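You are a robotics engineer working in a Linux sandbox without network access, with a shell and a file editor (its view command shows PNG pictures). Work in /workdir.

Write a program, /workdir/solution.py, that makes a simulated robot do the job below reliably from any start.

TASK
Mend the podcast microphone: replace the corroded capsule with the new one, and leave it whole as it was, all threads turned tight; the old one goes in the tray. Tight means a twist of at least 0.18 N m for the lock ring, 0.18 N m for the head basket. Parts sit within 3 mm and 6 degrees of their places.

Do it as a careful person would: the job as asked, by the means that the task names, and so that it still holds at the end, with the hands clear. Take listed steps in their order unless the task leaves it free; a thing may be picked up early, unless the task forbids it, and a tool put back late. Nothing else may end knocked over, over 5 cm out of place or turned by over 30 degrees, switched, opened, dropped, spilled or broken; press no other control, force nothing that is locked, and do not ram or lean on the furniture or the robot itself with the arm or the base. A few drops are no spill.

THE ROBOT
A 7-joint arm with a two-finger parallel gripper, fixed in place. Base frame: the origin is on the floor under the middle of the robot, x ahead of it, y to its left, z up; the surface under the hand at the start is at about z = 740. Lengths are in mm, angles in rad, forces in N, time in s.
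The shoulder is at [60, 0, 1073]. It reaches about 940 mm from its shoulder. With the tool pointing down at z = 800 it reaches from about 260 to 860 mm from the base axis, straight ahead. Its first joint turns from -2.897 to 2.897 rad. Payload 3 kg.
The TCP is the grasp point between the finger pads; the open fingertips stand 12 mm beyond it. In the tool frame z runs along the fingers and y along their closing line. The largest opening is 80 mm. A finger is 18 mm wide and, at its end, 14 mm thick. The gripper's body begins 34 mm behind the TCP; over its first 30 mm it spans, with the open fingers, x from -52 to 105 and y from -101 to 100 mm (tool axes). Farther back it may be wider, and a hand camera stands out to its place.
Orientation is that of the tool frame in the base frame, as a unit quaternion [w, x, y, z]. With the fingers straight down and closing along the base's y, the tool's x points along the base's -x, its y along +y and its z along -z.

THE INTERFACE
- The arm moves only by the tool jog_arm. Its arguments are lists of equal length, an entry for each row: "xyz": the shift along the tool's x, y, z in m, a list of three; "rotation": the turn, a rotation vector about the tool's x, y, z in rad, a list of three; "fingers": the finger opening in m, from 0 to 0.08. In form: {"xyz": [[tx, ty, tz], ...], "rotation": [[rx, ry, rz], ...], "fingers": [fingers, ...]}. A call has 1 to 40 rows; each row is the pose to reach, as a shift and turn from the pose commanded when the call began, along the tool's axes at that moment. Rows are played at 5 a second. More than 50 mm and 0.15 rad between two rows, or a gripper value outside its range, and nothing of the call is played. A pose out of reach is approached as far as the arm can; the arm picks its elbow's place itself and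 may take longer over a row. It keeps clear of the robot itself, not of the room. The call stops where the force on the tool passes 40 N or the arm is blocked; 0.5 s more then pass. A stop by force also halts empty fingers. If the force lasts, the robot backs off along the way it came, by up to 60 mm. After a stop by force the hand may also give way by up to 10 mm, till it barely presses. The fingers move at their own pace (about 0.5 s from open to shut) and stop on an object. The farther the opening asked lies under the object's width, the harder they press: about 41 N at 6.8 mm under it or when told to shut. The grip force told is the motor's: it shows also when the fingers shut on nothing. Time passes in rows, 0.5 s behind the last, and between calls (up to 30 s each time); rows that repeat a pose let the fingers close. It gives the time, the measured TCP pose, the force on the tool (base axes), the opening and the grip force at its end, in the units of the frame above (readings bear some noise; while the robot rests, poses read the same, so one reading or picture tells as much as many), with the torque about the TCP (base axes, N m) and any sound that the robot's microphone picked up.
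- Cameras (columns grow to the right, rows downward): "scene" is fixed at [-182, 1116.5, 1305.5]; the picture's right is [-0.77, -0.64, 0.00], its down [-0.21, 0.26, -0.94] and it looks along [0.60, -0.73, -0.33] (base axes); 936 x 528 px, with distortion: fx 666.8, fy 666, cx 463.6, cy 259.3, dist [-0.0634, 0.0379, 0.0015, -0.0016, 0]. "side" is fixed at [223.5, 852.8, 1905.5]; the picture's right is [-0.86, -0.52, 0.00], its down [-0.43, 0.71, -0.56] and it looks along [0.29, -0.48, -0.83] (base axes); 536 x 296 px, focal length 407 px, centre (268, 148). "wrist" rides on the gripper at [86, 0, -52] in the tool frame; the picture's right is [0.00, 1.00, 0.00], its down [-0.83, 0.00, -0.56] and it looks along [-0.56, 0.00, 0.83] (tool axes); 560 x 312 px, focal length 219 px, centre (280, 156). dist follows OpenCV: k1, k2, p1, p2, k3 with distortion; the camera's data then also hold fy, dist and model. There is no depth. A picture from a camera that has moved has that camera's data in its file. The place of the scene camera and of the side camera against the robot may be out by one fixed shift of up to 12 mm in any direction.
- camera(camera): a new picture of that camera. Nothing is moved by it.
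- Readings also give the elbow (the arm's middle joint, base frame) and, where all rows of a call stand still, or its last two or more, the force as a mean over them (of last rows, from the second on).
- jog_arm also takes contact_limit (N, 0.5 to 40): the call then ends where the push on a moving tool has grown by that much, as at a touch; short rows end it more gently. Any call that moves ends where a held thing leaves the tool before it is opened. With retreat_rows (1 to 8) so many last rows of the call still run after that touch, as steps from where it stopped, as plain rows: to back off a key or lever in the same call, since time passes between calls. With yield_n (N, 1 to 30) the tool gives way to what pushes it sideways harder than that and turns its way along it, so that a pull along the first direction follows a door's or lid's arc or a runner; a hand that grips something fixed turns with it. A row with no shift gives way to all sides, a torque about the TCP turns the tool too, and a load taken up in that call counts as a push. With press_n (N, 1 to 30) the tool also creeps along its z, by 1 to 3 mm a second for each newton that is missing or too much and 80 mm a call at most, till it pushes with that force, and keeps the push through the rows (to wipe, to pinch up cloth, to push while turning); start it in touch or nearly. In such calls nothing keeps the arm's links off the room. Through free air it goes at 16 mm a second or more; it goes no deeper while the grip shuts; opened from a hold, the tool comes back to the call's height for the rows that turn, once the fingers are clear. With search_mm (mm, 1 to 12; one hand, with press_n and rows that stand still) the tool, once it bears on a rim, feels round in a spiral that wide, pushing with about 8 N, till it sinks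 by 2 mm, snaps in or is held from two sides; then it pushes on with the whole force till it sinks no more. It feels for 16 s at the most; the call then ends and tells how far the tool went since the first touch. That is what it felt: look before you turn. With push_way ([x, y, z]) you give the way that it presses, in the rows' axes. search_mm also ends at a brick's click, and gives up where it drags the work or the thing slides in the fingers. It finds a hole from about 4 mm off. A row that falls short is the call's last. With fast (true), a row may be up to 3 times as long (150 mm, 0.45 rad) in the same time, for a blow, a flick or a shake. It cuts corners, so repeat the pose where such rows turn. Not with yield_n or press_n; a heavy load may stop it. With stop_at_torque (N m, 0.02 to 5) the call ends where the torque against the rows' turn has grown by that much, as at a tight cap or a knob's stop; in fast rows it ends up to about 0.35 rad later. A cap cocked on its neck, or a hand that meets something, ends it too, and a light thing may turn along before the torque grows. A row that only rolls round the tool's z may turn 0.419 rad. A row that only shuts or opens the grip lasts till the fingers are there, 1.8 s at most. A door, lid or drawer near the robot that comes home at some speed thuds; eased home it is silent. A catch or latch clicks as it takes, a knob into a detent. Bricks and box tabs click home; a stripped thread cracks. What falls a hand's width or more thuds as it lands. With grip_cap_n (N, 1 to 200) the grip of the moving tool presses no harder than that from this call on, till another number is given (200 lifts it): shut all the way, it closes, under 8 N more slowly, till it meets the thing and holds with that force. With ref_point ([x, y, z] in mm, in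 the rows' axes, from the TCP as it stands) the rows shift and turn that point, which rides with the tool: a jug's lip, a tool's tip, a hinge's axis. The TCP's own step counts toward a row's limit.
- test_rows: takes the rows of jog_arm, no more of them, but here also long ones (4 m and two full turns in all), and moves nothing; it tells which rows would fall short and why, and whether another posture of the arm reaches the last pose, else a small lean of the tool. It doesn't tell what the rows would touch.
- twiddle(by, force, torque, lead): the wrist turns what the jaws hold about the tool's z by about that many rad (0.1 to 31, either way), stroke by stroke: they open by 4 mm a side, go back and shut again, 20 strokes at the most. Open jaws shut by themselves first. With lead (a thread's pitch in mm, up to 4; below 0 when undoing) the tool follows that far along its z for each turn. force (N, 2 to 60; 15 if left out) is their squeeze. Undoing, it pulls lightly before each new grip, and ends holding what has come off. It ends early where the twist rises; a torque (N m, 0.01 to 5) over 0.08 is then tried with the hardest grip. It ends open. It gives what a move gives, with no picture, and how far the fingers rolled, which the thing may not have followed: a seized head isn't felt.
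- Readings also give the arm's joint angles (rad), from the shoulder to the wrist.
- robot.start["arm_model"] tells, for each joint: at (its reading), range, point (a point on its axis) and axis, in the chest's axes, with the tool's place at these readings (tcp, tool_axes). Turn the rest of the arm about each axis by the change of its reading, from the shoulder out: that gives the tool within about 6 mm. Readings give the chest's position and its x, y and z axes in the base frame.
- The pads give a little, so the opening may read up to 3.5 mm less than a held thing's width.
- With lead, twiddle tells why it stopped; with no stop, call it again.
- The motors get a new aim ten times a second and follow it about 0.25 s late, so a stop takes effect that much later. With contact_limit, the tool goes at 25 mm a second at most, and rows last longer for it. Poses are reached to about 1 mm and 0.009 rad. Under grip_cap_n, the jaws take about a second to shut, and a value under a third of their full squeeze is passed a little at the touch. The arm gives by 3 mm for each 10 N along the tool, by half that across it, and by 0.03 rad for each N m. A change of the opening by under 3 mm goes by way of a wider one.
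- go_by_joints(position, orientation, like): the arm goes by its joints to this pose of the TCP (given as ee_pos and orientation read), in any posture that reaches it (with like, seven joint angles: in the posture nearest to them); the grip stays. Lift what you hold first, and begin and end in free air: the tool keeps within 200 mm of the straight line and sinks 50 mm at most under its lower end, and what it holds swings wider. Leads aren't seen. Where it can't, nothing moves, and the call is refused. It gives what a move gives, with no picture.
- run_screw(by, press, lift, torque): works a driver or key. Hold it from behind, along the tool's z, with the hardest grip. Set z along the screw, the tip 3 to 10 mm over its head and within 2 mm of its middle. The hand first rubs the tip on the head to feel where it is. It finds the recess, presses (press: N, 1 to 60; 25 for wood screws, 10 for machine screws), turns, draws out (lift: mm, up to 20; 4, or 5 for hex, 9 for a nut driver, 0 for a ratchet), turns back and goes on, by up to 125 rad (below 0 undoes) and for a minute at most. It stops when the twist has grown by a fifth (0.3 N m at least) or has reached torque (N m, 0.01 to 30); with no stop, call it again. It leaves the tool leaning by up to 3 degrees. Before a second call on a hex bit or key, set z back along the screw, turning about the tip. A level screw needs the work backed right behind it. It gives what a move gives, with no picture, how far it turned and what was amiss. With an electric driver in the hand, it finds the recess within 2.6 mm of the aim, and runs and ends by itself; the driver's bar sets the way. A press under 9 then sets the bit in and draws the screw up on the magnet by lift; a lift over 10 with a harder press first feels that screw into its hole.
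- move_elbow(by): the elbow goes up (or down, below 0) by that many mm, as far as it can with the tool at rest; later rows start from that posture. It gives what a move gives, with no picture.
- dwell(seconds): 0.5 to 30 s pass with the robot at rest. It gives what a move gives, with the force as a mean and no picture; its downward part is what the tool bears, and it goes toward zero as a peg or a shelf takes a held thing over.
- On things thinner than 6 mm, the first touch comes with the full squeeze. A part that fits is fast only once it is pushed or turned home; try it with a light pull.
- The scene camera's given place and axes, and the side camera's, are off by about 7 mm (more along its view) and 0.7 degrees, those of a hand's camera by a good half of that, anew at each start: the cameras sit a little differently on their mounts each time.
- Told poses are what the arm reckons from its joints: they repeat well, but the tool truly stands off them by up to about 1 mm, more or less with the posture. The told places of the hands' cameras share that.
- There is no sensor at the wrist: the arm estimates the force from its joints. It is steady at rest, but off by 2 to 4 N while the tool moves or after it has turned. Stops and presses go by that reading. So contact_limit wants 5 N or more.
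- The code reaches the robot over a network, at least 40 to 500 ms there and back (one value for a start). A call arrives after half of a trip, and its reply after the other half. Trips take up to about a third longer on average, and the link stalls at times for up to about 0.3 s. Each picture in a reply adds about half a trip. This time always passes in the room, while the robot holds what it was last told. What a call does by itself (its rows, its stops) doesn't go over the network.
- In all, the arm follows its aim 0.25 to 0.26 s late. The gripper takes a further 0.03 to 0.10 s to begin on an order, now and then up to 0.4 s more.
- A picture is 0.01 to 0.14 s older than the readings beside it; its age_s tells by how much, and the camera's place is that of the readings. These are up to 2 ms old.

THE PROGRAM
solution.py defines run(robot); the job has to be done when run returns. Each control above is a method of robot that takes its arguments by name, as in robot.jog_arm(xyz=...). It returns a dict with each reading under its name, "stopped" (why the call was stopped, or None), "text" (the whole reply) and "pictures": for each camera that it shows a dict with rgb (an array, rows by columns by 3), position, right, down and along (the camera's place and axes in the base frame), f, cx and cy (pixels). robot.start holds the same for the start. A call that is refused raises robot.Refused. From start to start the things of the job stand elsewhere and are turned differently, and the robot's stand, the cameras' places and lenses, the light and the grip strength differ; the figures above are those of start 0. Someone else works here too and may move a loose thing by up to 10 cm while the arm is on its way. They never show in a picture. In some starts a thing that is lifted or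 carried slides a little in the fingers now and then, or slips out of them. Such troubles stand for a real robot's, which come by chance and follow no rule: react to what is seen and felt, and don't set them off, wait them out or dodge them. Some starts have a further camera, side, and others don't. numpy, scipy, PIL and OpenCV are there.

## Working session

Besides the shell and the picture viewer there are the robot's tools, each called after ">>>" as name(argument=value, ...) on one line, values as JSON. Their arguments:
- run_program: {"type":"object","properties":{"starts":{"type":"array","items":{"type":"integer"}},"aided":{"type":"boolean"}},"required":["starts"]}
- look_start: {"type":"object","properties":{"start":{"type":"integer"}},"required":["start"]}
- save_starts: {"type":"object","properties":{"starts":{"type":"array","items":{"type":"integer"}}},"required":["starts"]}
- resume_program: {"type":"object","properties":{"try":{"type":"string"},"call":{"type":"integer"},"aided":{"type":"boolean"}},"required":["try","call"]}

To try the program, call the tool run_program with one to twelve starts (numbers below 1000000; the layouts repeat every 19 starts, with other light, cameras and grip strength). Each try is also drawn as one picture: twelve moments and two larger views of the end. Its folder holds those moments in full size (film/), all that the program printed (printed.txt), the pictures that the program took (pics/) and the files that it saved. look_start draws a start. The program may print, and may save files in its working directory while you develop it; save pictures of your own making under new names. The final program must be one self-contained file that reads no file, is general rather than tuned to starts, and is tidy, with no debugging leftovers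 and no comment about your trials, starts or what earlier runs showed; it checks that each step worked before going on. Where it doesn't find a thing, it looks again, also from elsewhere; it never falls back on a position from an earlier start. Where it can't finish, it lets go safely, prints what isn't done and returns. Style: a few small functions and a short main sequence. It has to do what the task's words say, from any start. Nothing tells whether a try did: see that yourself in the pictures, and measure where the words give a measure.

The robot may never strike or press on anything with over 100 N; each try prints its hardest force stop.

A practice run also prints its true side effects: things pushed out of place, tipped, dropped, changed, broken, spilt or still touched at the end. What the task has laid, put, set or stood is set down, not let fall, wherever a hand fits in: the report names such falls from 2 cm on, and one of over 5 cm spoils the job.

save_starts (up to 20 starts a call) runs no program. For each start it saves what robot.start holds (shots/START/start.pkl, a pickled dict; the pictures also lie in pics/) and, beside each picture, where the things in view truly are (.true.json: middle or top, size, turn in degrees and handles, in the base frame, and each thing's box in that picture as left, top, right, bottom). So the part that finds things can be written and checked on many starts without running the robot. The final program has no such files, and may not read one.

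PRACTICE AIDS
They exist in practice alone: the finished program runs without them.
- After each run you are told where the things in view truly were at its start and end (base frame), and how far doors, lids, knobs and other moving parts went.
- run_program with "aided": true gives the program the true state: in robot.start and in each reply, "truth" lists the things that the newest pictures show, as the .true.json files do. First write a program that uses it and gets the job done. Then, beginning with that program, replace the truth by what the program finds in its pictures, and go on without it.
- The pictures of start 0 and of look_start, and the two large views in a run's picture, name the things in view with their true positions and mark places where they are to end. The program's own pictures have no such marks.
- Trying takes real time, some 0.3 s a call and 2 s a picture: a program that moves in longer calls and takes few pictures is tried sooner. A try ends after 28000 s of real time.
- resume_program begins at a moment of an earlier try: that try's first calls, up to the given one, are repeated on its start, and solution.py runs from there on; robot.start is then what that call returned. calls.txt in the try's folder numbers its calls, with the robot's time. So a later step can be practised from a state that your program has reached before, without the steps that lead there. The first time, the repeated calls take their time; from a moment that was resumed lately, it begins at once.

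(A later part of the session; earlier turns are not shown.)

View /workdir/pics/z.png

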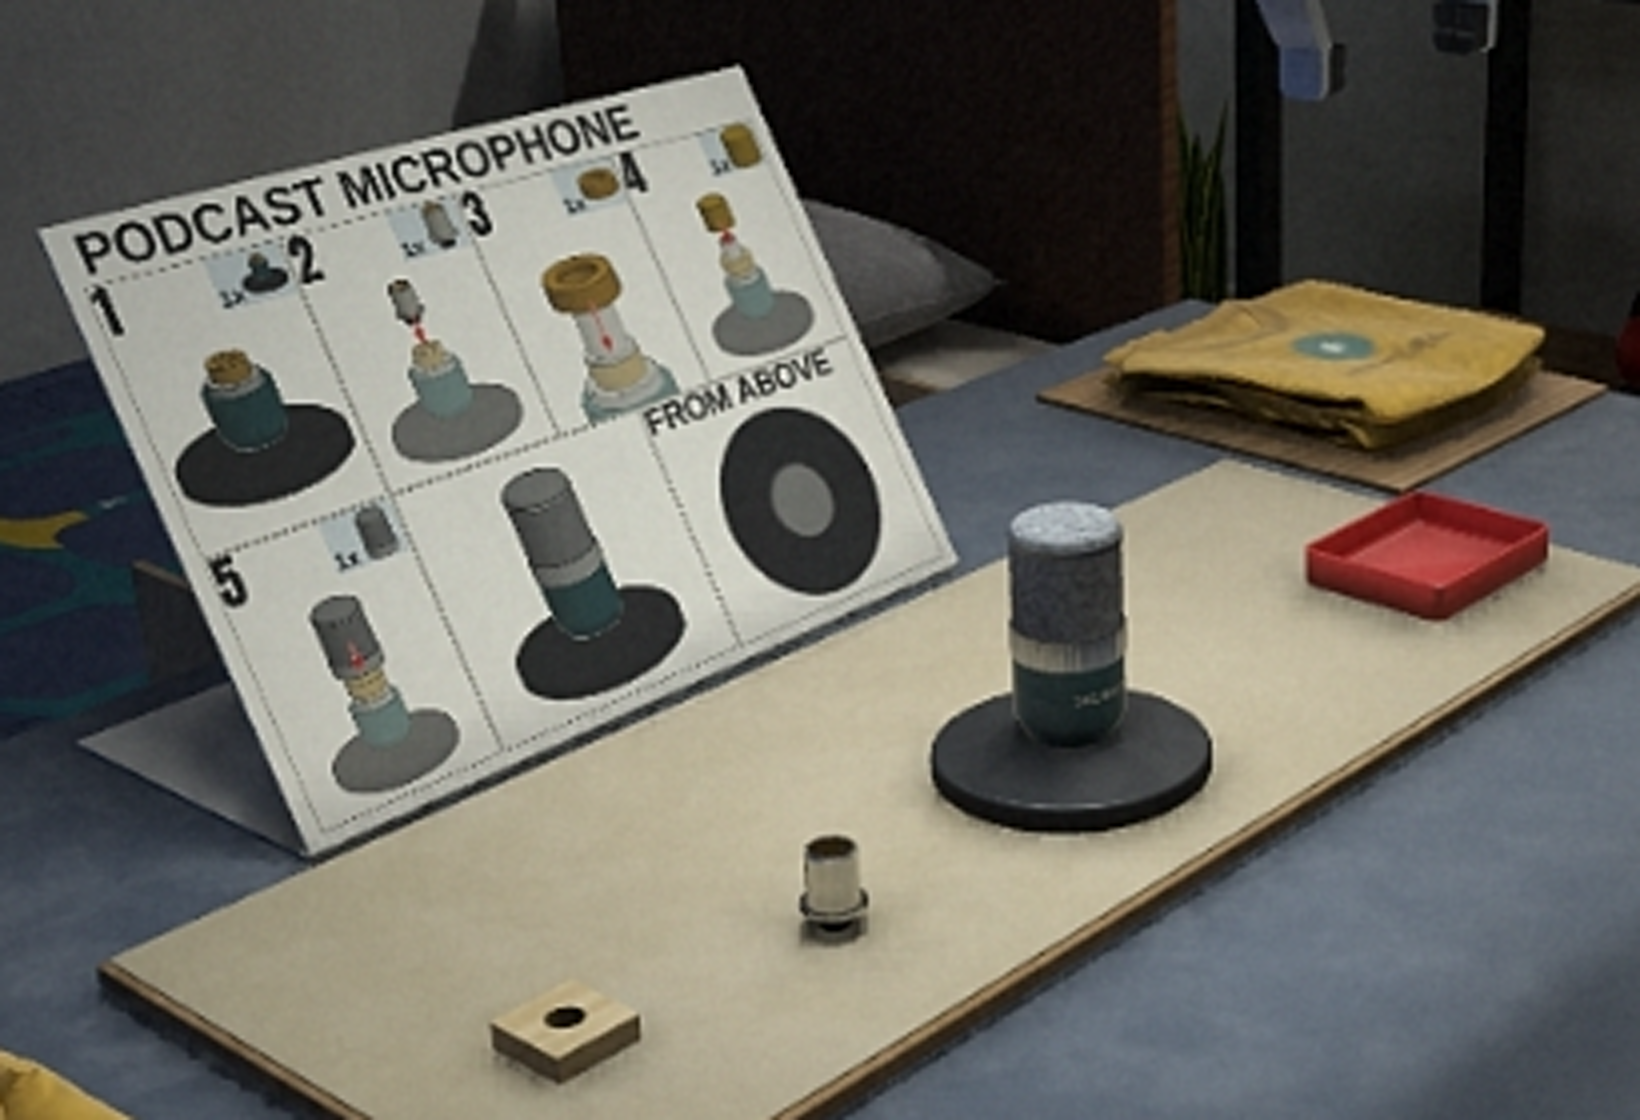

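View /workdir/pics/all_wrist_a.png

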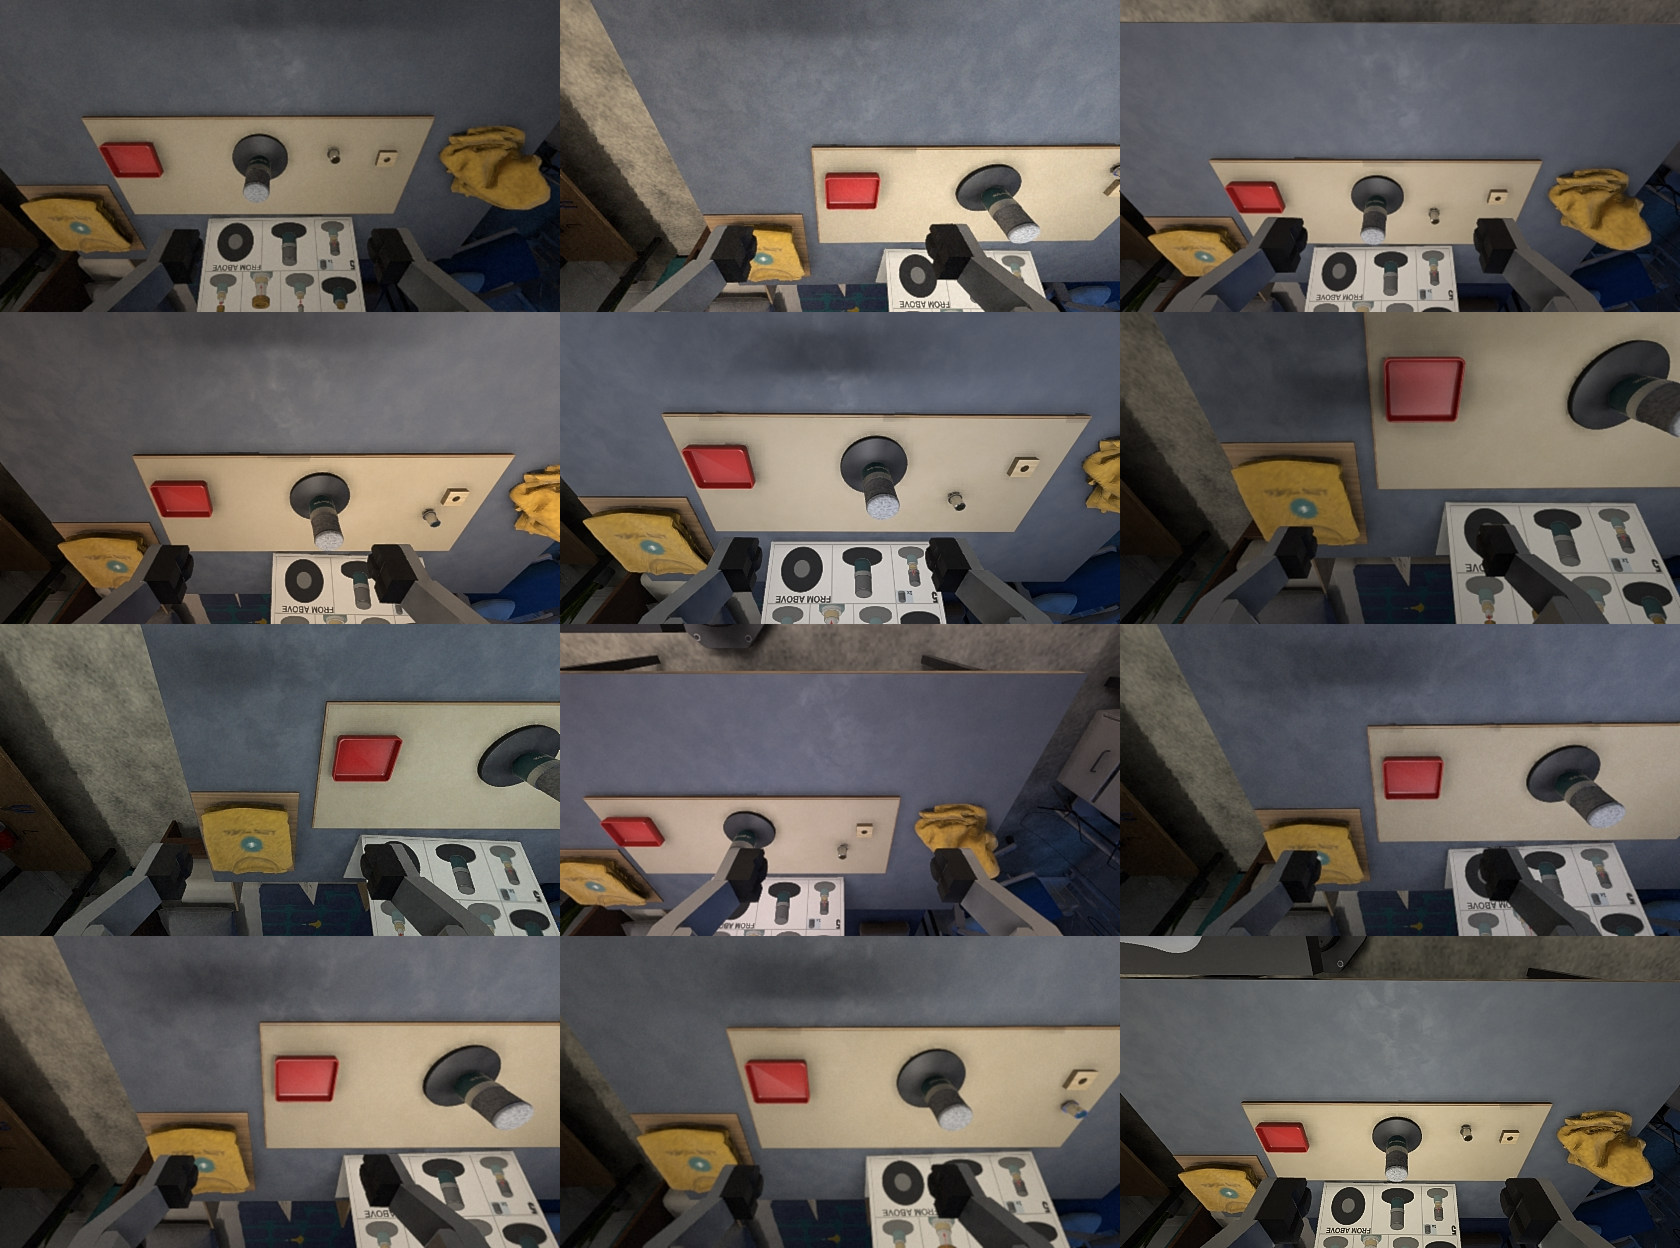

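View /workdir/pics/all_scene_a.png

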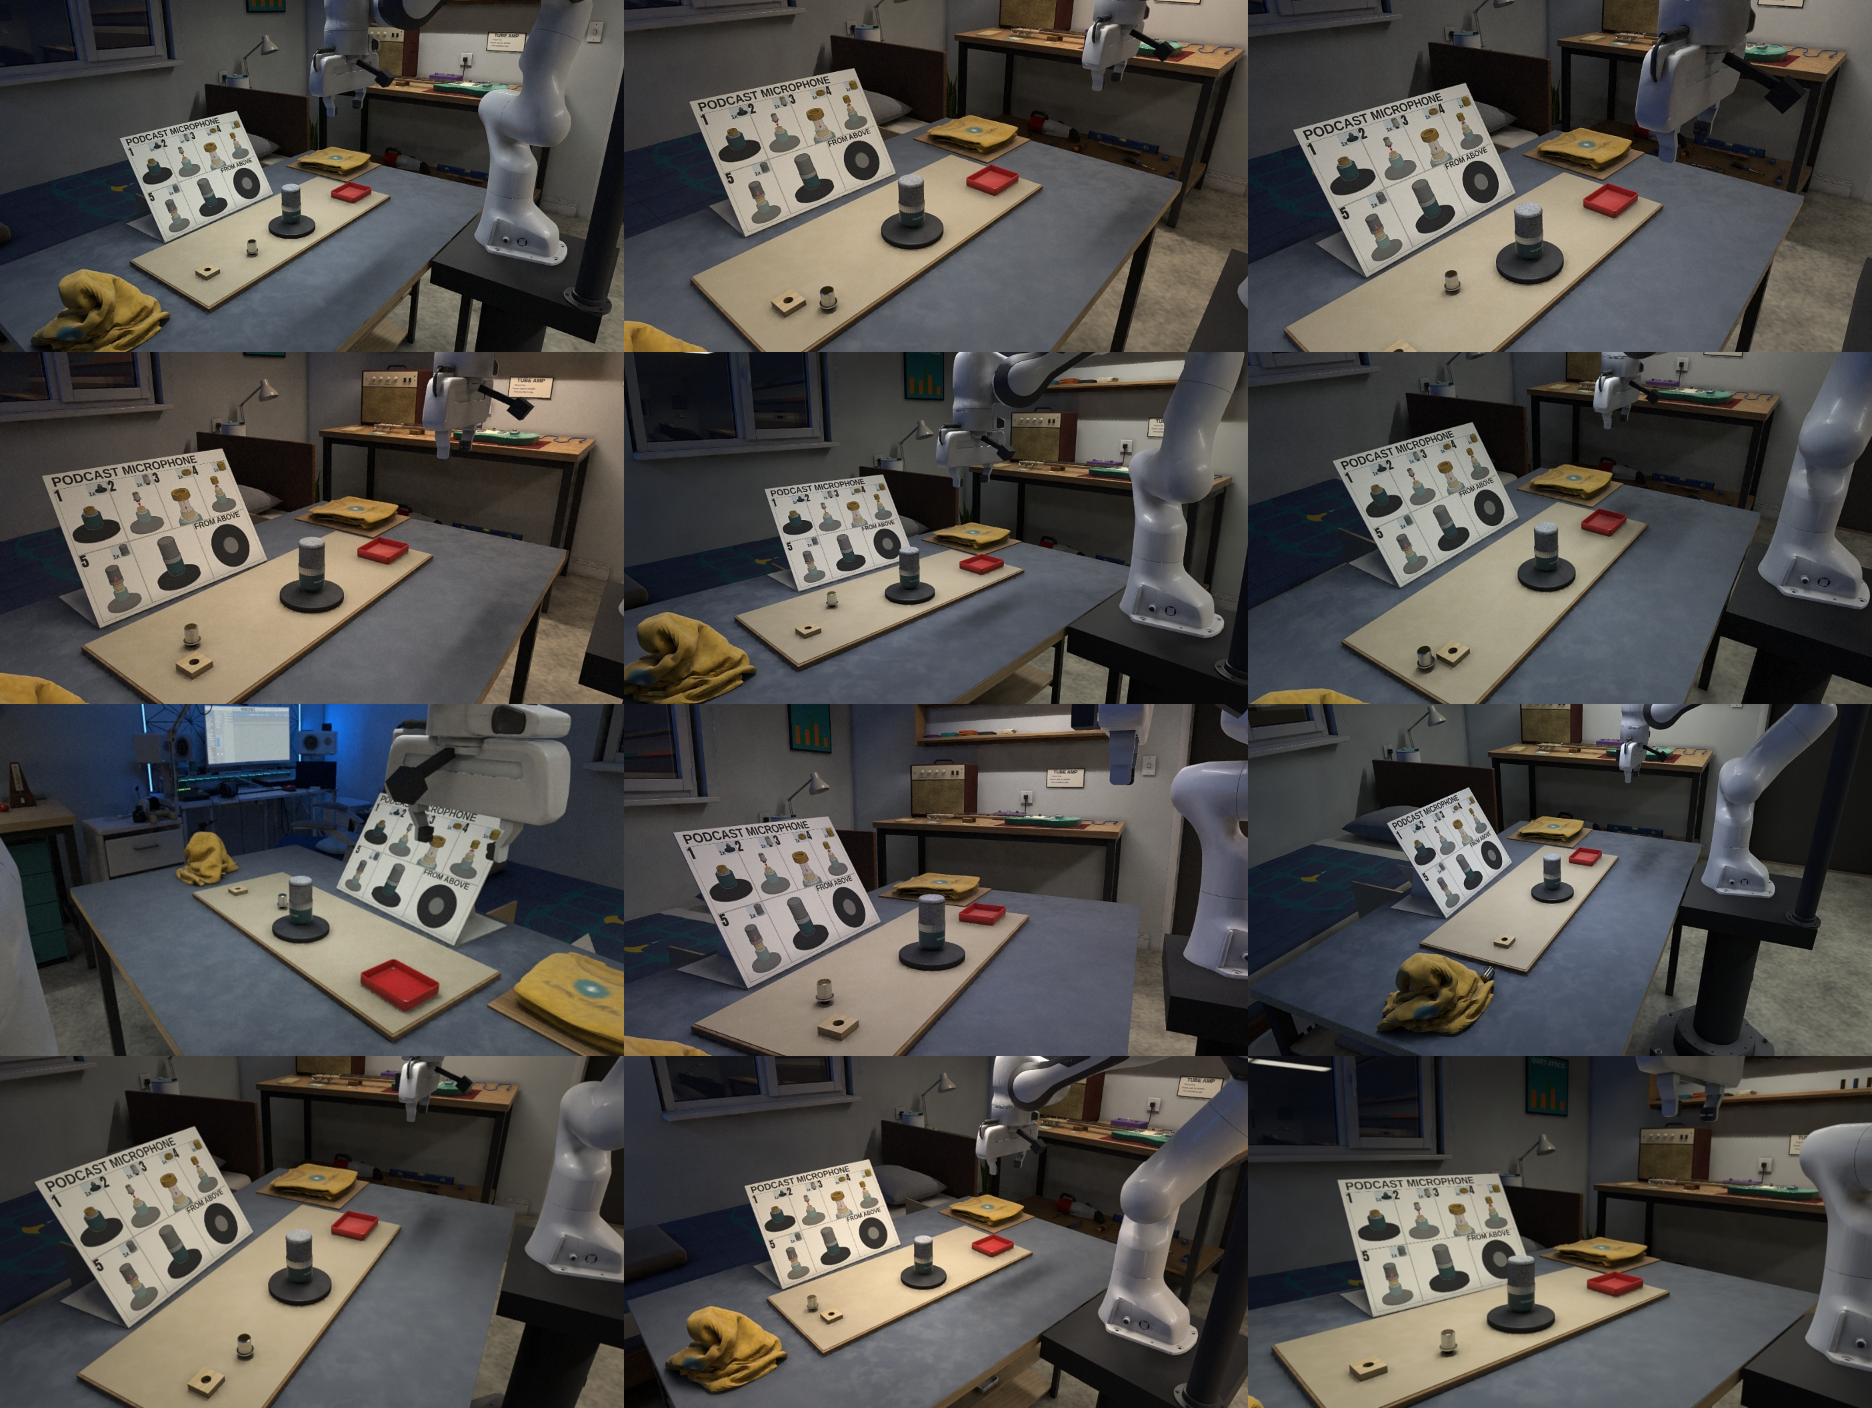

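View /workdir/pics/all_scene_b.png

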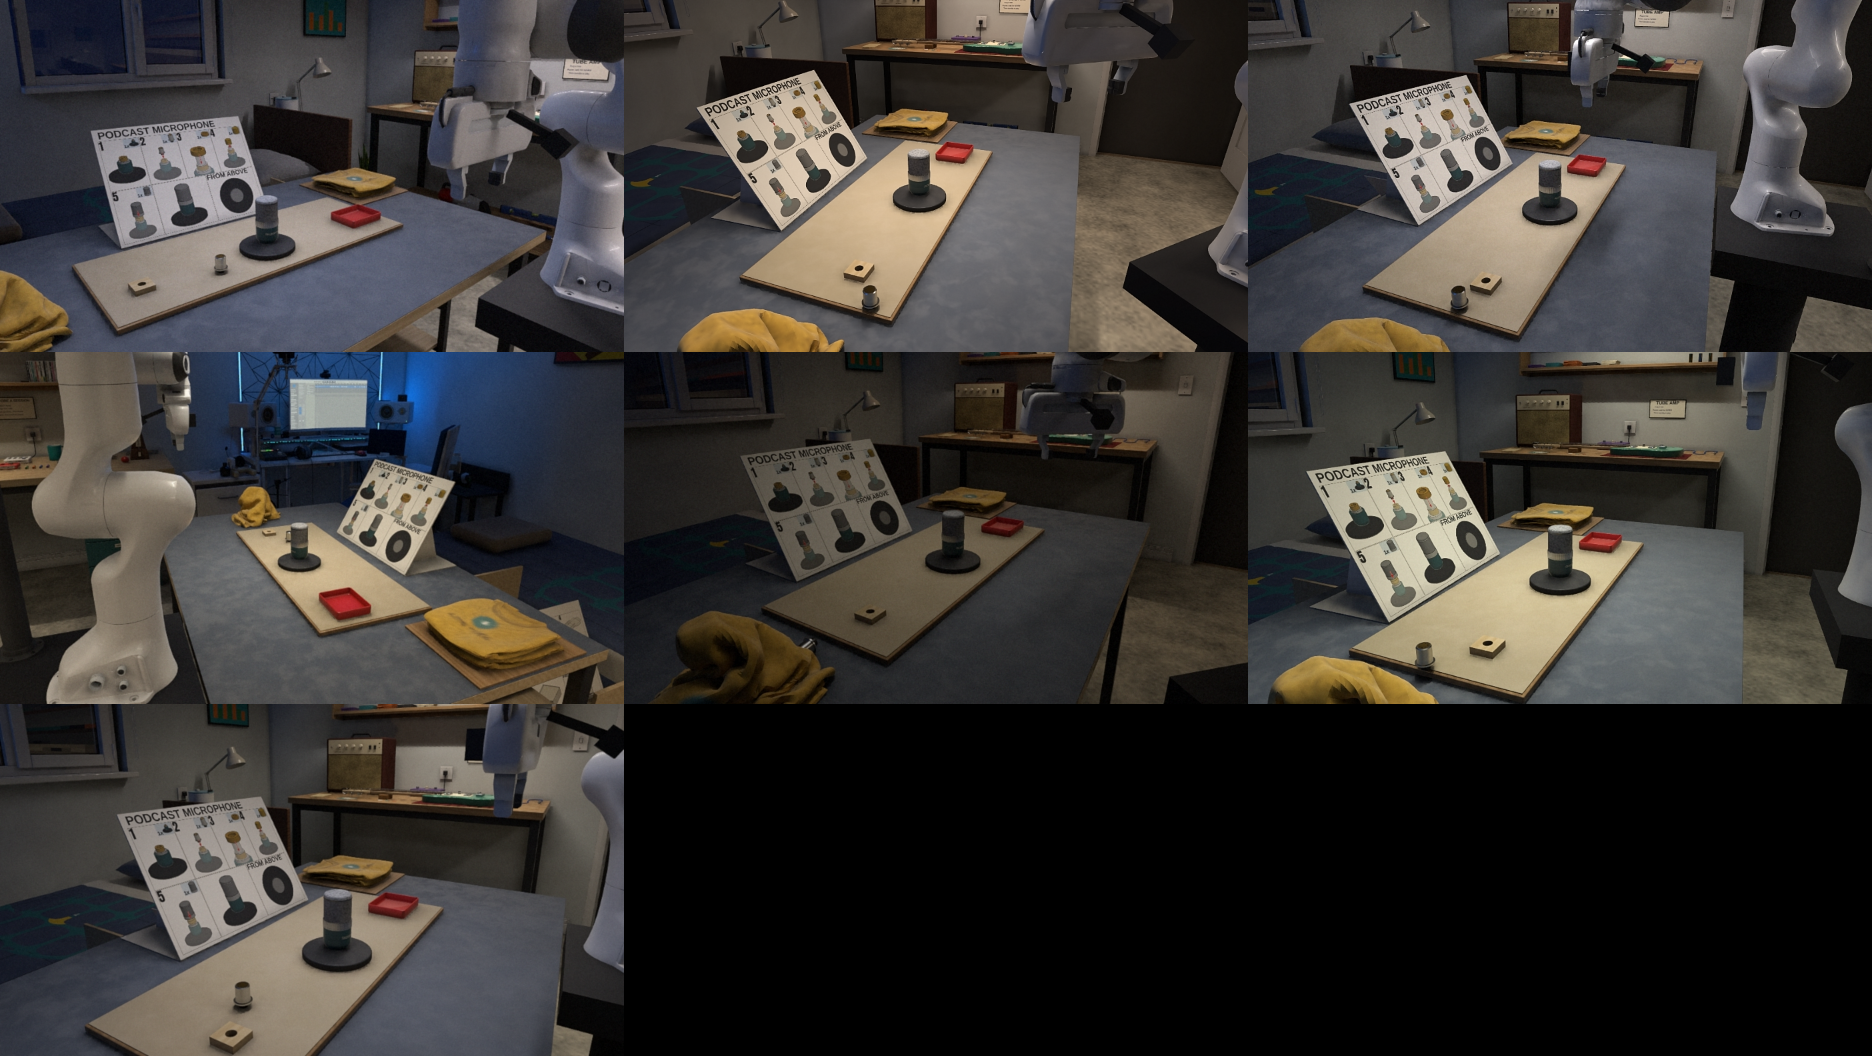

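>>> save_starts(starts=[19,20,21,22,23,24,25,26,27,28,29,30,31,32,33,34,35,36,37])

```text
shots/19: start.pkl, pics/000_scene.true.json, pics/000_wrist.true.json, pics/000_side.true.json
shots/20: start.pkl, pics/000_scene.true.json, pics/000_wrist.true.json, pics/000_side.true.json
shots/21: start.pkl, pics/000_scene.true.json, pics/000_wrist.true.json, pics/000_side.true.json
shots/22: start.pkl, pics/000_scene.true.json, pics/000_wrist.true.json, pics/000_side.true.json
shots/23: start.pkl, pics/000_scene.true.json, pics/000_wrist.true.json, pics/000_side.true.json
shots/24: start.pkl, pics/000_scene.true.json, pics/000_wrist.true.json, pics/000_side.true.json
shots/25: start.pkl, pics/000_scene.true.json, pics/000_wrist.true.json, pics/000_side.true.json
shots/26: start.pkl, pics/000_scene.true.json, pics/000_wrist.true.json, pics/000_side.true.json
shots/27: start.pkl, pics/000_scene.true.json, pics/000_wrist.true.json, pics/000_side.true.json
shots/28: start.pkl, pics/000_scene.true.json, pics/000_wrist.true.json, pics/000_side.true.json
shots/29: start.pkl, pics/000_scene.true.json, pics/000_wrist.true.json, pics/000_side.true.json
shots/30: start.pkl, pics/000_scene.true.json, pics/000_wrist.true.json, pics/000_side.true.json
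shots/31: start.pkl, pics/000_scene.true.json, pics/000_wrist.true.json, pics/000_side.true.json
shots/32: start.pkl, pics/000_scene.true.json, pics/000_wrist.true.json, pics/000_side.true.json
shots/33: start.pkl, pics/000_scene.true.json, pics/000_wrist.true.json, pics/000_side.true.json
shots/34: start.pkl, pics/000_scene.true.json, pics/000_wrist.true.json, pics/000_side.true.json
shots/35: start.pkl, pics/000_scene.true.json, pics/000_wrist.true.json, pics/000_side.true.json
shots/36: start.pkl, pics/000_scene.true.json, pics/000_wrist.true.json, pics/000_side.true.json
shots/37: start.pkl, pics/000_scene.true.json, pics/000_wrist.true.json, pics/000_side.true.json
```

```bash
cd /workdir; cat > summ.py <<'E'
import json,pickle,numpy as np,cv2,sys
for s in range(int(sys.argv[1]),int(sys.argv[2])):
    d=pickle.load(open(f'shots/{s}/start.pkl','rb'))
    th={}
    for c in d['pictures']:
        for t in json.load(open(f'shots/{s}/pics/000_{c}.true.json'))['things']: th[t['name']]=t
    n=th.get('new capsule',{})
    w=d['pictures']['wrist']
    print(s,s%19,d['ee_pos'],list(d['pictures']),n.get('centre'),n.get('yaw'),n.get('tilt'),th['head basket']['centre'],np.round(w['position']-d['ee_pos'],1),w['along'],w['f'])
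E
python3 summ.py 0 38
```

```text
0 0 [327.4, 357.7, 1121.5] ['scene', 'wrist', 'side'] [514.0, 475.0, 772.0] -63.0 0 [530.0, 310.0, 846.0] [-86.7  -0.4  52.1] [ 5.626e-01 -4.000e-04 -8.266e-01] 219.4
1 1 [444.5, -59.0, 1051.7] ['scene', 'wrist', 'side'] [628.0, 509.0, 772.0] 60.0 0 [680.0, 260.0, 846.0] [-86.7  -0.1  52.1] [ 0.5624 -0.0028 -0.8269] 219.4
2 2 [386.8, 359.8, 1092.9] ['scene', 'wrist', 'side'] [736.0, 451.0, 772.0] 52.0 0 [680.0, 310.0, 846.0] [-86.3  -0.2  52. ] [ 5.620e-01  8.000e-04 -8.271e-01] 219.4
3 3 [398.4, 276.3, 1066.0] ['scene', 'wrist', 'side'] [682.0, 613.0, 772.0] 151.0 0 [630.0, 360.0, 846.0] [-86.2   0.   52.3] [ 0.5617  0.0023 -0.8274] 219.4
4 4 [384.3, 295.3, 1058.2] ['scene', 'wrist', 'side'] [609.0, 540.0, 772.0] 153.0 0 [530.0, 360.0, 846.0] [-85.8   0.   52.4] [ 5.595e-01 -6.000e-04 -8.288e-01] 219.4
5 5 [528.0, -16.8, 1037.4] ['scene', 'wrist', 'side'] [550.0, 641.0, 772.0] -80.0 0 [530.0, 310.0, 846.0] [-86.6  -0.1  52.1] [ 0.5621  0.0012 -0.827 ] 219.4
6 6 [517.6, -89.6, 1073.7] ['scene', 'wrist', 'side'] [668.0, 489.0, 772.0] 91.0 0 [630.0, 360.0, 846.0] [-86.6   0.3  52.2] [ 5.617e-01  7.000e-04 -8.273e-01] 219.4
7 7 [248.6, 493.3, 1094.0] ['scene', 'wrist', 'side'] [648.0, 495.0, 772.0] 94.0 0 [580.0, 260.0, 846.0] [-86.1   0.   52. ] [ 5.634e-01  7.000e-04 -8.261e-01] 219.4
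8 8 [384.4, -2.9, 1059.6] ['scene', 'wrist', 'side'] [507.0, 718.0, 753.0] 5.0 97 [530.0, 310.0, 846.0] [-86.3  -0.2  52. ] [ 5.619e-01  6.000e-04 -8.273e-01] 219.4
9 9 [411.1, 71.0, 1055.3] ['scene', 'wrist', 'side'] [516.0, 619.0, 772.0] 45.0 0 [530.0, 410.0, 846.0] [-86.4  -0.1  51.8] [ 5.632e-01 -3.000e-04 -8.264e-01] 219.4
10 10 [400.6, 88.5, 1070.5] ['scene', 'wrist', 'side'] [594.0, 565.0, 772.0] -117.0 0 [530.0, 260.0, 846.0] [-86.2  -0.2  52. ] [ 0.5607  0.0014 -0.828 ] 219.4
11 11 [201.5, 368.1, 1126.3] ['scene', 'wrist', 'side'] [506.0, 532.0, 772.0] 179.0 0 [530.0, 360.0, 846.0] [-86.7   0.1  52.1] [ 5.624e-01 -6.000e-04 -8.269e-01] 219.4
12 12 [82.9, 414.4, 1025.2] ['scene', 'wrist', 'side'] [547.0, 549.0, 772.0] -19.0 0 [580.0, 410.0, 846.0] [-86.5   0.   52.3] [ 0.5609 -0.0012 -0.8279] 219.4
13 13 [134.3, 426.5, 1100.9] ['scene', 'wrist', 'side'] [252.0, 699.0, 772.0] -9.0 0 [545.0, 488.0, 846.0] [-86.5   0.4  52.2] [ 0.5606  0.0014 -0.8281] 219.4
14 14 [428.6, 227.0, 1038.5] ['scene', 'wrist', 'side'] [541.0, 563.0, 772.0] 12.0 0 [530.0, 210.0, 846.0] [-86.2   0.3  52. ] [ 0.5615 -0.     -0.8275] 219.4
15 15 [225.5, 512.4, 1105.1] ['scene', 'wrist', 'side'] [570.0, 553.0, 772.0] -97.0 0 [530.0, 360.0, 846.0] [-86.8   0.   52. ] [ 5.621e-01 -7.000e-04 -8.271e-01] 219.4
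16 16 [470.2, 227.7, 1024.3] ['scene', 'wrist', 'side'] [340.0, 727.0, 753.0] 50.0 97 [615.0, 417.0, 846.0] [-86.7   0.   52.1] [ 5.611e-01  7.000e-04 -8.278e-01] 219.4
17 17 [340.9, 345.5, 1095.4] ['scene', 'wrist', 'side'] [735.0, 577.0, 772.0] 38.0 0 [680.0, 210.0, 846.0] [-86.7   0.   51.7] [ 0.5644  0.0017 -0.8255] 219.4
18 18 [257.3, 407.1, 1059.3] ['scene', 'wrist', 'side'] [569.0, 529.0, 772.0] -40.0 0 [530.0, 310.0, 846.0] [-86.6   0.7  52.2] [ 5.633e-01 -7.000e-04 -8.263e-01] 219.4
19 0 [472.7, 266.0, 1029.9] ['scene', 'wrist', 'side'] [514.0, 475.0, 772.0] -63.0 0 [530.0, 310.0, 846.0] [-86.5   0.   51.9] [ 0.562   0.     -0.8272] 219.4
20 1 [389.4, 129.1, 1124.8] ['scene', 'wrist', 'side'] [628.0, 509.0, 772.0] 60.0 0 [680.0, 260.0, 846.0] [-86.3  -0.7  52.1] [ 0.5631  0.0016 -0.8264] 219.4
21 2 [417.5, 232.6, 1096.0] ['scene', 'wrist', 'side'] [736.0, 451.0, 772.0] 52.0 0 [680.0, 310.0, 846.0] [-86.6   0.   51.9] [ 0.5615 -0.0032 -0.8275] 219.4
22 3 [538.8, -94.5, 1036.3] ['scene', 'wrist', 'side'] [682.0, 613.0, 772.0] 151.0 0 [630.0, 360.0, 846.0] [-86.4  -0.4  51.9] [ 0.5611 -0.0009 -0.8277] 219.4
23 4 [346.1, 339.8, 1086.2] ['scene', 'wrist', 'side'] [609.0, 540.0, 772.0] 153.0 0 [530.0, 360.0, 846.0] [-86.3  -0.2  52. ] [ 5.615e-01  6.000e-04 -8.275e-01] 219.4
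24 5 [240.3, 408.7, 1065.1] ['scene', 'wrist', 'side'] [550.0, 641.0, 772.0] -80.0 0 [530.0, 310.0, 846.0] [-86.7   0.1  52. ] [ 5.617e-01  4.000e-04 -8.274e-01] 219.4
25 6 [423.5, 133.3, 1029.5] ['scene', 'wrist', 'side'] [668.0, 489.0, 772.0] 91.0 0 [630.0, 360.0, 846.0] [-86.9   0.1  52.2] [ 0.5606 -0.0016 -0.8281] 219.4
26 7 [378.7, 337.3, 1111.9] ['scene', 'wrist', 'side'] [648.0, 495.0, 772.0] 94.0 0 [580.0, 260.0, 846.0] [-86.1  -0.1  52.1] [ 5.618e-01 -4.000e-04 -8.273e-01] 219.4
27 8 [375.6, 307.2, 1036.2] ['scene', 'wrist', 'side'] [507.0, 718.0, 753.0] 5.0 97 [530.0, 310.0, 846.0] [-86.1  -0.1  52.3] [ 0.5621 -0.0017 -0.8272] 219.4
28 9 [95.4, 361.8, 1101.0] ['scene', 'wrist', 'side'] [516.0, 619.0, 772.0] 45.0 0 [530.0, 410.0, 846.0] [-86.8  -0.4  51.7] [ 0.5656  0.005  -0.8246] 219.4
29 10 [537.8, 18.9, 1038.4] ['scene', 'wrist', 'side'] [594.0, 565.0, 772.0] -117.0 0 [530.0, 260.0, 846.0] [-86.6  -0.1  52.4] [ 0.5623  0.001  -0.8269] 219.4
30 11 [119.9, 366.6, 1047.3] ['scene', 'wrist', 'side'] [506.0, 532.0, 772.0] 179.0 0 [530.0, 360.0, 846.0] [-86.3   0.   52.2] [ 5.633e-01  4.000e-04 -8.263e-01] 219.4
31 12 [378.1, 301.1, 1058.4] ['scene', 'wrist', 'side'] [547.0, 549.0, 772.0] -19.0 0 [580.0, 410.0, 846.0] [-86.5  -0.1  52. ] [ 0.5621  0.0017 -0.8271] 219.4
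32 13 [476.1, 153.0, 1035.3] ['scene', 'wrist', 'side'] [252.0, 699.0, 772.0] -9.0 0 [545.0, 488.0, 846.0] [-86.3   0.3  52.1] [ 5.602e-01 -1.000e-04 -8.284e-01] 219.4
33 14 [402.6, 271.2, 1017.4] ['scene', 'wrist', 'side'] [541.0, 563.0, 772.0] 12.0 0 [530.0, 210.0, 846.0] [-86.2  -0.4  52.2] [ 0.563  -0.     -0.8265] 219.4
34 15 [392.6, 119.0, 1089.8] ['scene', 'wrist', 'side'] [570.0, 553.0, 772.0] -97.0 0 [530.0, 360.0, 846.0] [-86.7   0.1  52. ] [ 5.637e-01 -2.000e-04 -8.260e-01] 219.4
35 16 [394.1, 282.8, 1022.5] ['scene', 'wrist', 'side'] [340.0, 727.0, 753.0] 50.0 97 [615.0, 417.0, 846.0] [-86.5   0.2  52.2] [ 5.615e-01  6.000e-04 -8.274e-01] 219.4
36 17 [229.0, 381.3, 1100.2] ['scene', 'wrist', 'side'] [735.0, 577.0, 772.0] 38.0 0 [680.0, 210.0, 846.0] [-86.3   0.4  52.3] [ 0.5616 -0.0018 -0.8274] 219.4
37 18 [355.4, 432.2, 1039.7] ['scene', 'wrist', 'side'] [569.0, 529.0, 772.0] -40.0 0 [530.0, 310.0, 846.0] [-86.6   0.6  52. ] [ 5.624e-01 -8.000e-04 -8.270e-01] 219.4
```

```bash
mkdir -p /workdir/dev; cd /workdir; cat > dev/lib0.py <<'E'
import numpy as np, cv2, pickle
from scipy.spatial.transform import Rotation as Rot

def down(yaw=0.0, pitch=0.0):
    """tool down; camera looks toward heading yaw. pitch>0 leans the fingers back so camera looks more down"""
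    return Rot.from_euler('z', yaw).as_matrix() @ Rot.from_euler('y', pitch).as_matrix() @ np.diag([-1., 1., -1.])

class Arm:
    def __init__(s, robot):
        s.r = robot; s.last = robot.start; s.f = min(0.08,robot.start['gripper_width']/1000) if robot.start['finger_force']<2 else 0.0; s.n=0
    @property
    def p(s): return np.array(s.last['ee_pos'], float)
    @property
    def R(s):
        w,x,y,z = s.last['orientation']; return Rot.from_quat([x,y,z,w]).as_matrix()
    @property
    def yaw(s):
        R=s.R; return np.arctan2(-R[0,1],R[1,1])
    def log(s, tag=''):
        l=s.last
        print(tag,'t',l['time_s'],'p',l['ee_pos'],'yaw %.1f'%np.degrees(s.yaw),'z',np.round(s.R[:2,2],3),'F',l['contact_force'],'T',l['ft_torque'],'w',l['gripper_width'],'g',l['finger_force'],'j7',l['joint angles'][6],'stop',l['stopped'])
        known=('time_s','ee_pos','orientation','contact_force','ft_torque','gripper_width','finger_force','joint angles','elbow','chest','truth')
        for ln in l['text'].split('\n'):
            if not ln.startswith(known): print('     |',ln)
    def call(s, name, **k):
        s.last = getattr(s.r,name)(**k); s.log(name); return s.last
    def rows(s, xyz, rot=None, fingers=None, **k):
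        xyz=np.array(xyz,float)/1000
        rot=np.zeros_like(xyz) if rot is None else np.array(rot,float)
        if fingers is not None: s.f=fingers/1000
        return s.call('jog_arm',xyz=xyz.tolist(),rotation=rot.tolist(),fingers=[s.f]*len(xyz),**k)
    def move(s, p=None, R=None, fingers=None, step=40, rstep=0.14, hold=1, **k):
        p=s.p if p is None else np.array(p,float); R=s.R if R is None else R
        while True:
            d=s.R.T@(p-s.p); rv=Rot.from_matrix(s.R.T@R).as_rotvec()
            n=int(max(1,np.ceil(np.linalg.norm(d)/step),np.ceil(np.linalg.norm(rv)/rstep)))
            t=np.r_[np.arange(1,n+1)/n,np.ones(hold)][:40,None]
            s.rows(t*d,t*rv,fingers,**k)
            if n<=40 or s.last['stopped']: return s.last
    def grip(s, w, **k):
        return s.rows([[0,0,0]]*3,fingers=w,**k)
    def pic(s, cam='wrist'):
        r=s.r.camera(camera=cam); s.n+=1
        pickle.dump(r,open(f'p{s.n:03d}_{cam}.pkl','wb'))
        s.lastpic=r
        return r['pictures'][cam]
    def truth(s, show=True):
        T={}
        for c in ('scene','wrist'):
            s.pic(c)
            T.update(things(s.lastpic))
        if show:
            for t in T.values(): print('   T',{k:v for k,v in t.items() if k!='box'})
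        return T
def things(r):
    t=r.get('truth',[])
    if isinstance(t,dict): t=t.get('things',t)
    return {x['name']:x for x in t}
CAM=np.array([86.4,0,-52.]); ALONG=np.array([-0.562,0,0.827])
def view(target,dist,yaw=0,pitch=0):
    R=down(yaw,pitch); return np.array(target,float)-R@(CAM+ALONG*dist),R
E
cat > dev/e1.py <<'E'
def run(robot):
    a=Arm(robot); print(robot.start['truth']); T=things(robot.start)
    m=np.array(T['head basket']['centre']); c=np.array(T['new capsule']['centre'])
    a.move([560,310,1020],down(0,-0.2)); a.pic(); print(a.lastpic['text'],a.lastpic.keys(), a.last.keys(), a.last['pictures'].keys())
    a.move([690,400,980],down(0,-0.2)); a.pic()
    a.move([690,240,980],down(0,-0.2)); a.pic()
    a.move([c[0],c[1],950],down(0))
    for yaw in (0,1.0,-1.0,-2.0):
        a.move([c[0],c[1],815],down(yaw)); a.pic()
    a.move([c[0],c[1],815],down(0))
    a.move([c[0],c[1],780],down(0)); a.pic()
    a.move([c[0],c[1],930],down(0)); a.pic()
    a.move([m[0],m[1],930],down(0)); a.pic()
    a.move([m[0],m[1],895],down(0)); a.pic()
    a.move([m[0],m[1],858],down(0),step=10); a.move([m[0],m[1],858],down(0),step=10); a.pic()
    a.grip(0,grip_cap_n=30)
    a.call('twiddle',by=-25,force=30,lead=-1.5)
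    a.truth()
E
cat dev/lib0.py dev/e1.py > solution.py
```

```text
(no output)
```

>>> run_program(starts=[0], aided=true)

```text
start 0: the program ran to its end; ended at 97 s after 31 calls; force stops 0; side effects: none; picture: runs/003_start0/film.png
truly, at the start (base frame, mm): new capsule middle [514.0, 475.0, 772.0], turned -63.0 degrees; head basket middle [530.0, 310.0, 846.0], turned -90.0 degrees; tray top [530.0, 20.0, 758.0], turned -90.0 degrees; podcast microphone middle [530.0, 310.0, 793.0], turned -90.0 degrees
truly, at the end (base frame, mm): new capsule middle [514.0, 475.0, 772.0], turned -63.0 degrees; head basket middle [530.0, 310.0, 848.0], turned -8.0 degrees; tray top [530.0, 20.0, 758.0], turned -90.0 degrees; podcast microphone middle [530.0, 310.0, 793.0], turned -90.0 degrees; beige kit board middle [580.0, 310.0, 753.0], turned -90.0 degrees; red scrap tray middle [530.0, 20.0, 765.0], turned -90.0 degrees; microphone leaflet middle [850.0, 356.0, 873.0], turned -89.0 degrees
ool's z of: [1.92, -3.84]
jog_arm t 26.4 p [513.7, 474.6, 930.6] yaw -0.0 z [ 0.    -0.002] F [1.2, 0.9, 0.6] T [-0.01, 0.06, 0.02] w 79.9 g 0.1 j7 0.171 stop None
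     | joints allow a turn about the tool's z of: [1.92, -4.189]
jog_arm t 28.2 p [530.9, 310.5, 929.2] yaw 0.1 z [-0.     0.004] F [1.9, -0.7, -1.0] T [0.1, 0.25, -0.05] w 79.9 g 0.0 j7 -0.171 stop None
     | joints allow a turn about the tool's z of: [2.269, -4.014]
jog_arm t 29.3 p [530.1, 310.0, 894.1] yaw 0.1 z [-0.     0.004] F [0.6, 0.0, 0.2] T [0.06, 0.08, 0.06] w 79.9 g 0.2 j7 -0.18 stop None
     | joints allow a turn about the tool's z of: [2.269, -4.014]
jog_arm t 30.9 p [529.7, 309.7, 858.4] yaw 0.1 z [-0.     0.004] F [0.7, 1.7, -0.4] T [-0.13, -0.08, 0.18] w 79.9 g 0.0 j7 -0.194 stop None
     | joints allow a turn about the tool's z of: [2.269, -3.491]
jog_arm t 31.9 p [529.8, 309.8, 858.6] yaw 0.1 z [-0.002 -0.008] F [0.5, 1.2, 0.0] T [-0.17, 0.0, 0.17] w 79.9 g 0.1 j7 -0.187 stop None
     | joints allow a turn about the tool's z of: [2.269, -4.887]
jog_arm t 34.6 p [529.7, 310.2, 858.6] yaw 0.1 z [-0.002 -0.006] F [0.0, 0.2, 0.9] T [0.0, -0.07, 0.14] w 50.0 g 24.8 j7 -0.187 stop None
     | mean force: [0.42, 0.87, 0.49]
     | joints allow a turn about the tool's z of: [2.269, -4.887]
twiddle t 96.8 p [529.7, 310.9, 860.9] yaw -99.7 z [ 0.012 -0.008] F [-0.7, 3.7, 0.6] T [-0.4, 0.14, 0.14] w 74.7 g 0.0 j7 -3.541 stop None
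     | mean force: [-0.75, 3.22, 0.65]
     | fingers rolled: -13.98
     | strokes: 6
   T {'name': 'new capsule', 'centre': [514.0, 475.0, 772.0], 'size': [28.0, 28.0, 36.0], 'yaw': -63.0, 'tilt': 0, 'foot_top_z': [754.0, 790.0]}
   T {'name': 'head basket', 'centre': [530.0, 310.0, 848.0], 'size': [52.0, 52.0, 64.0], 'yaw': -8.0, 'tilt': 0, 'foot_top_z': [816.0, 880.0]}
   T {'name': 'tray', 'top': [530.0, 20.0, 758.0], 'size': [100.0, 80.0], 'yaw': -90.0}
   T {'name': 'podcast microphone', 'centre': [530.0, 310.0, 793.0], 'size': [128.0, 128.0, 79.0], 'yaw': -90.0, 'tilt': 0, 'foot_top_z': [754.0, 833.0]}
   T {'name': 'beige kit board', 'centre': [580.0, 310.0, 753.0], 'size': [740.0, 300.0, 26.0], 'yaw': -90.0, 'tilt': 0, 'foot_top_z': [740.0, 766.0]}
   T {'name': 'red scrap tray', 'centre': [530.0, 20.0, 765.0], 'size': [110.0, 90.0, 22.0], 'yaw': -90.0, 'tilt': 0, 'foot_top_z': [754.0, 776.0]}
   T {'name': 'microphone leaflet', 'centre': [850.0, 356.0, 873.0], 'size': [420.0, 193.0, 265.0], 'yaw': -89.0, 'tilt': 0, 'foot_top_z': [740.0, 1005.0]}
```

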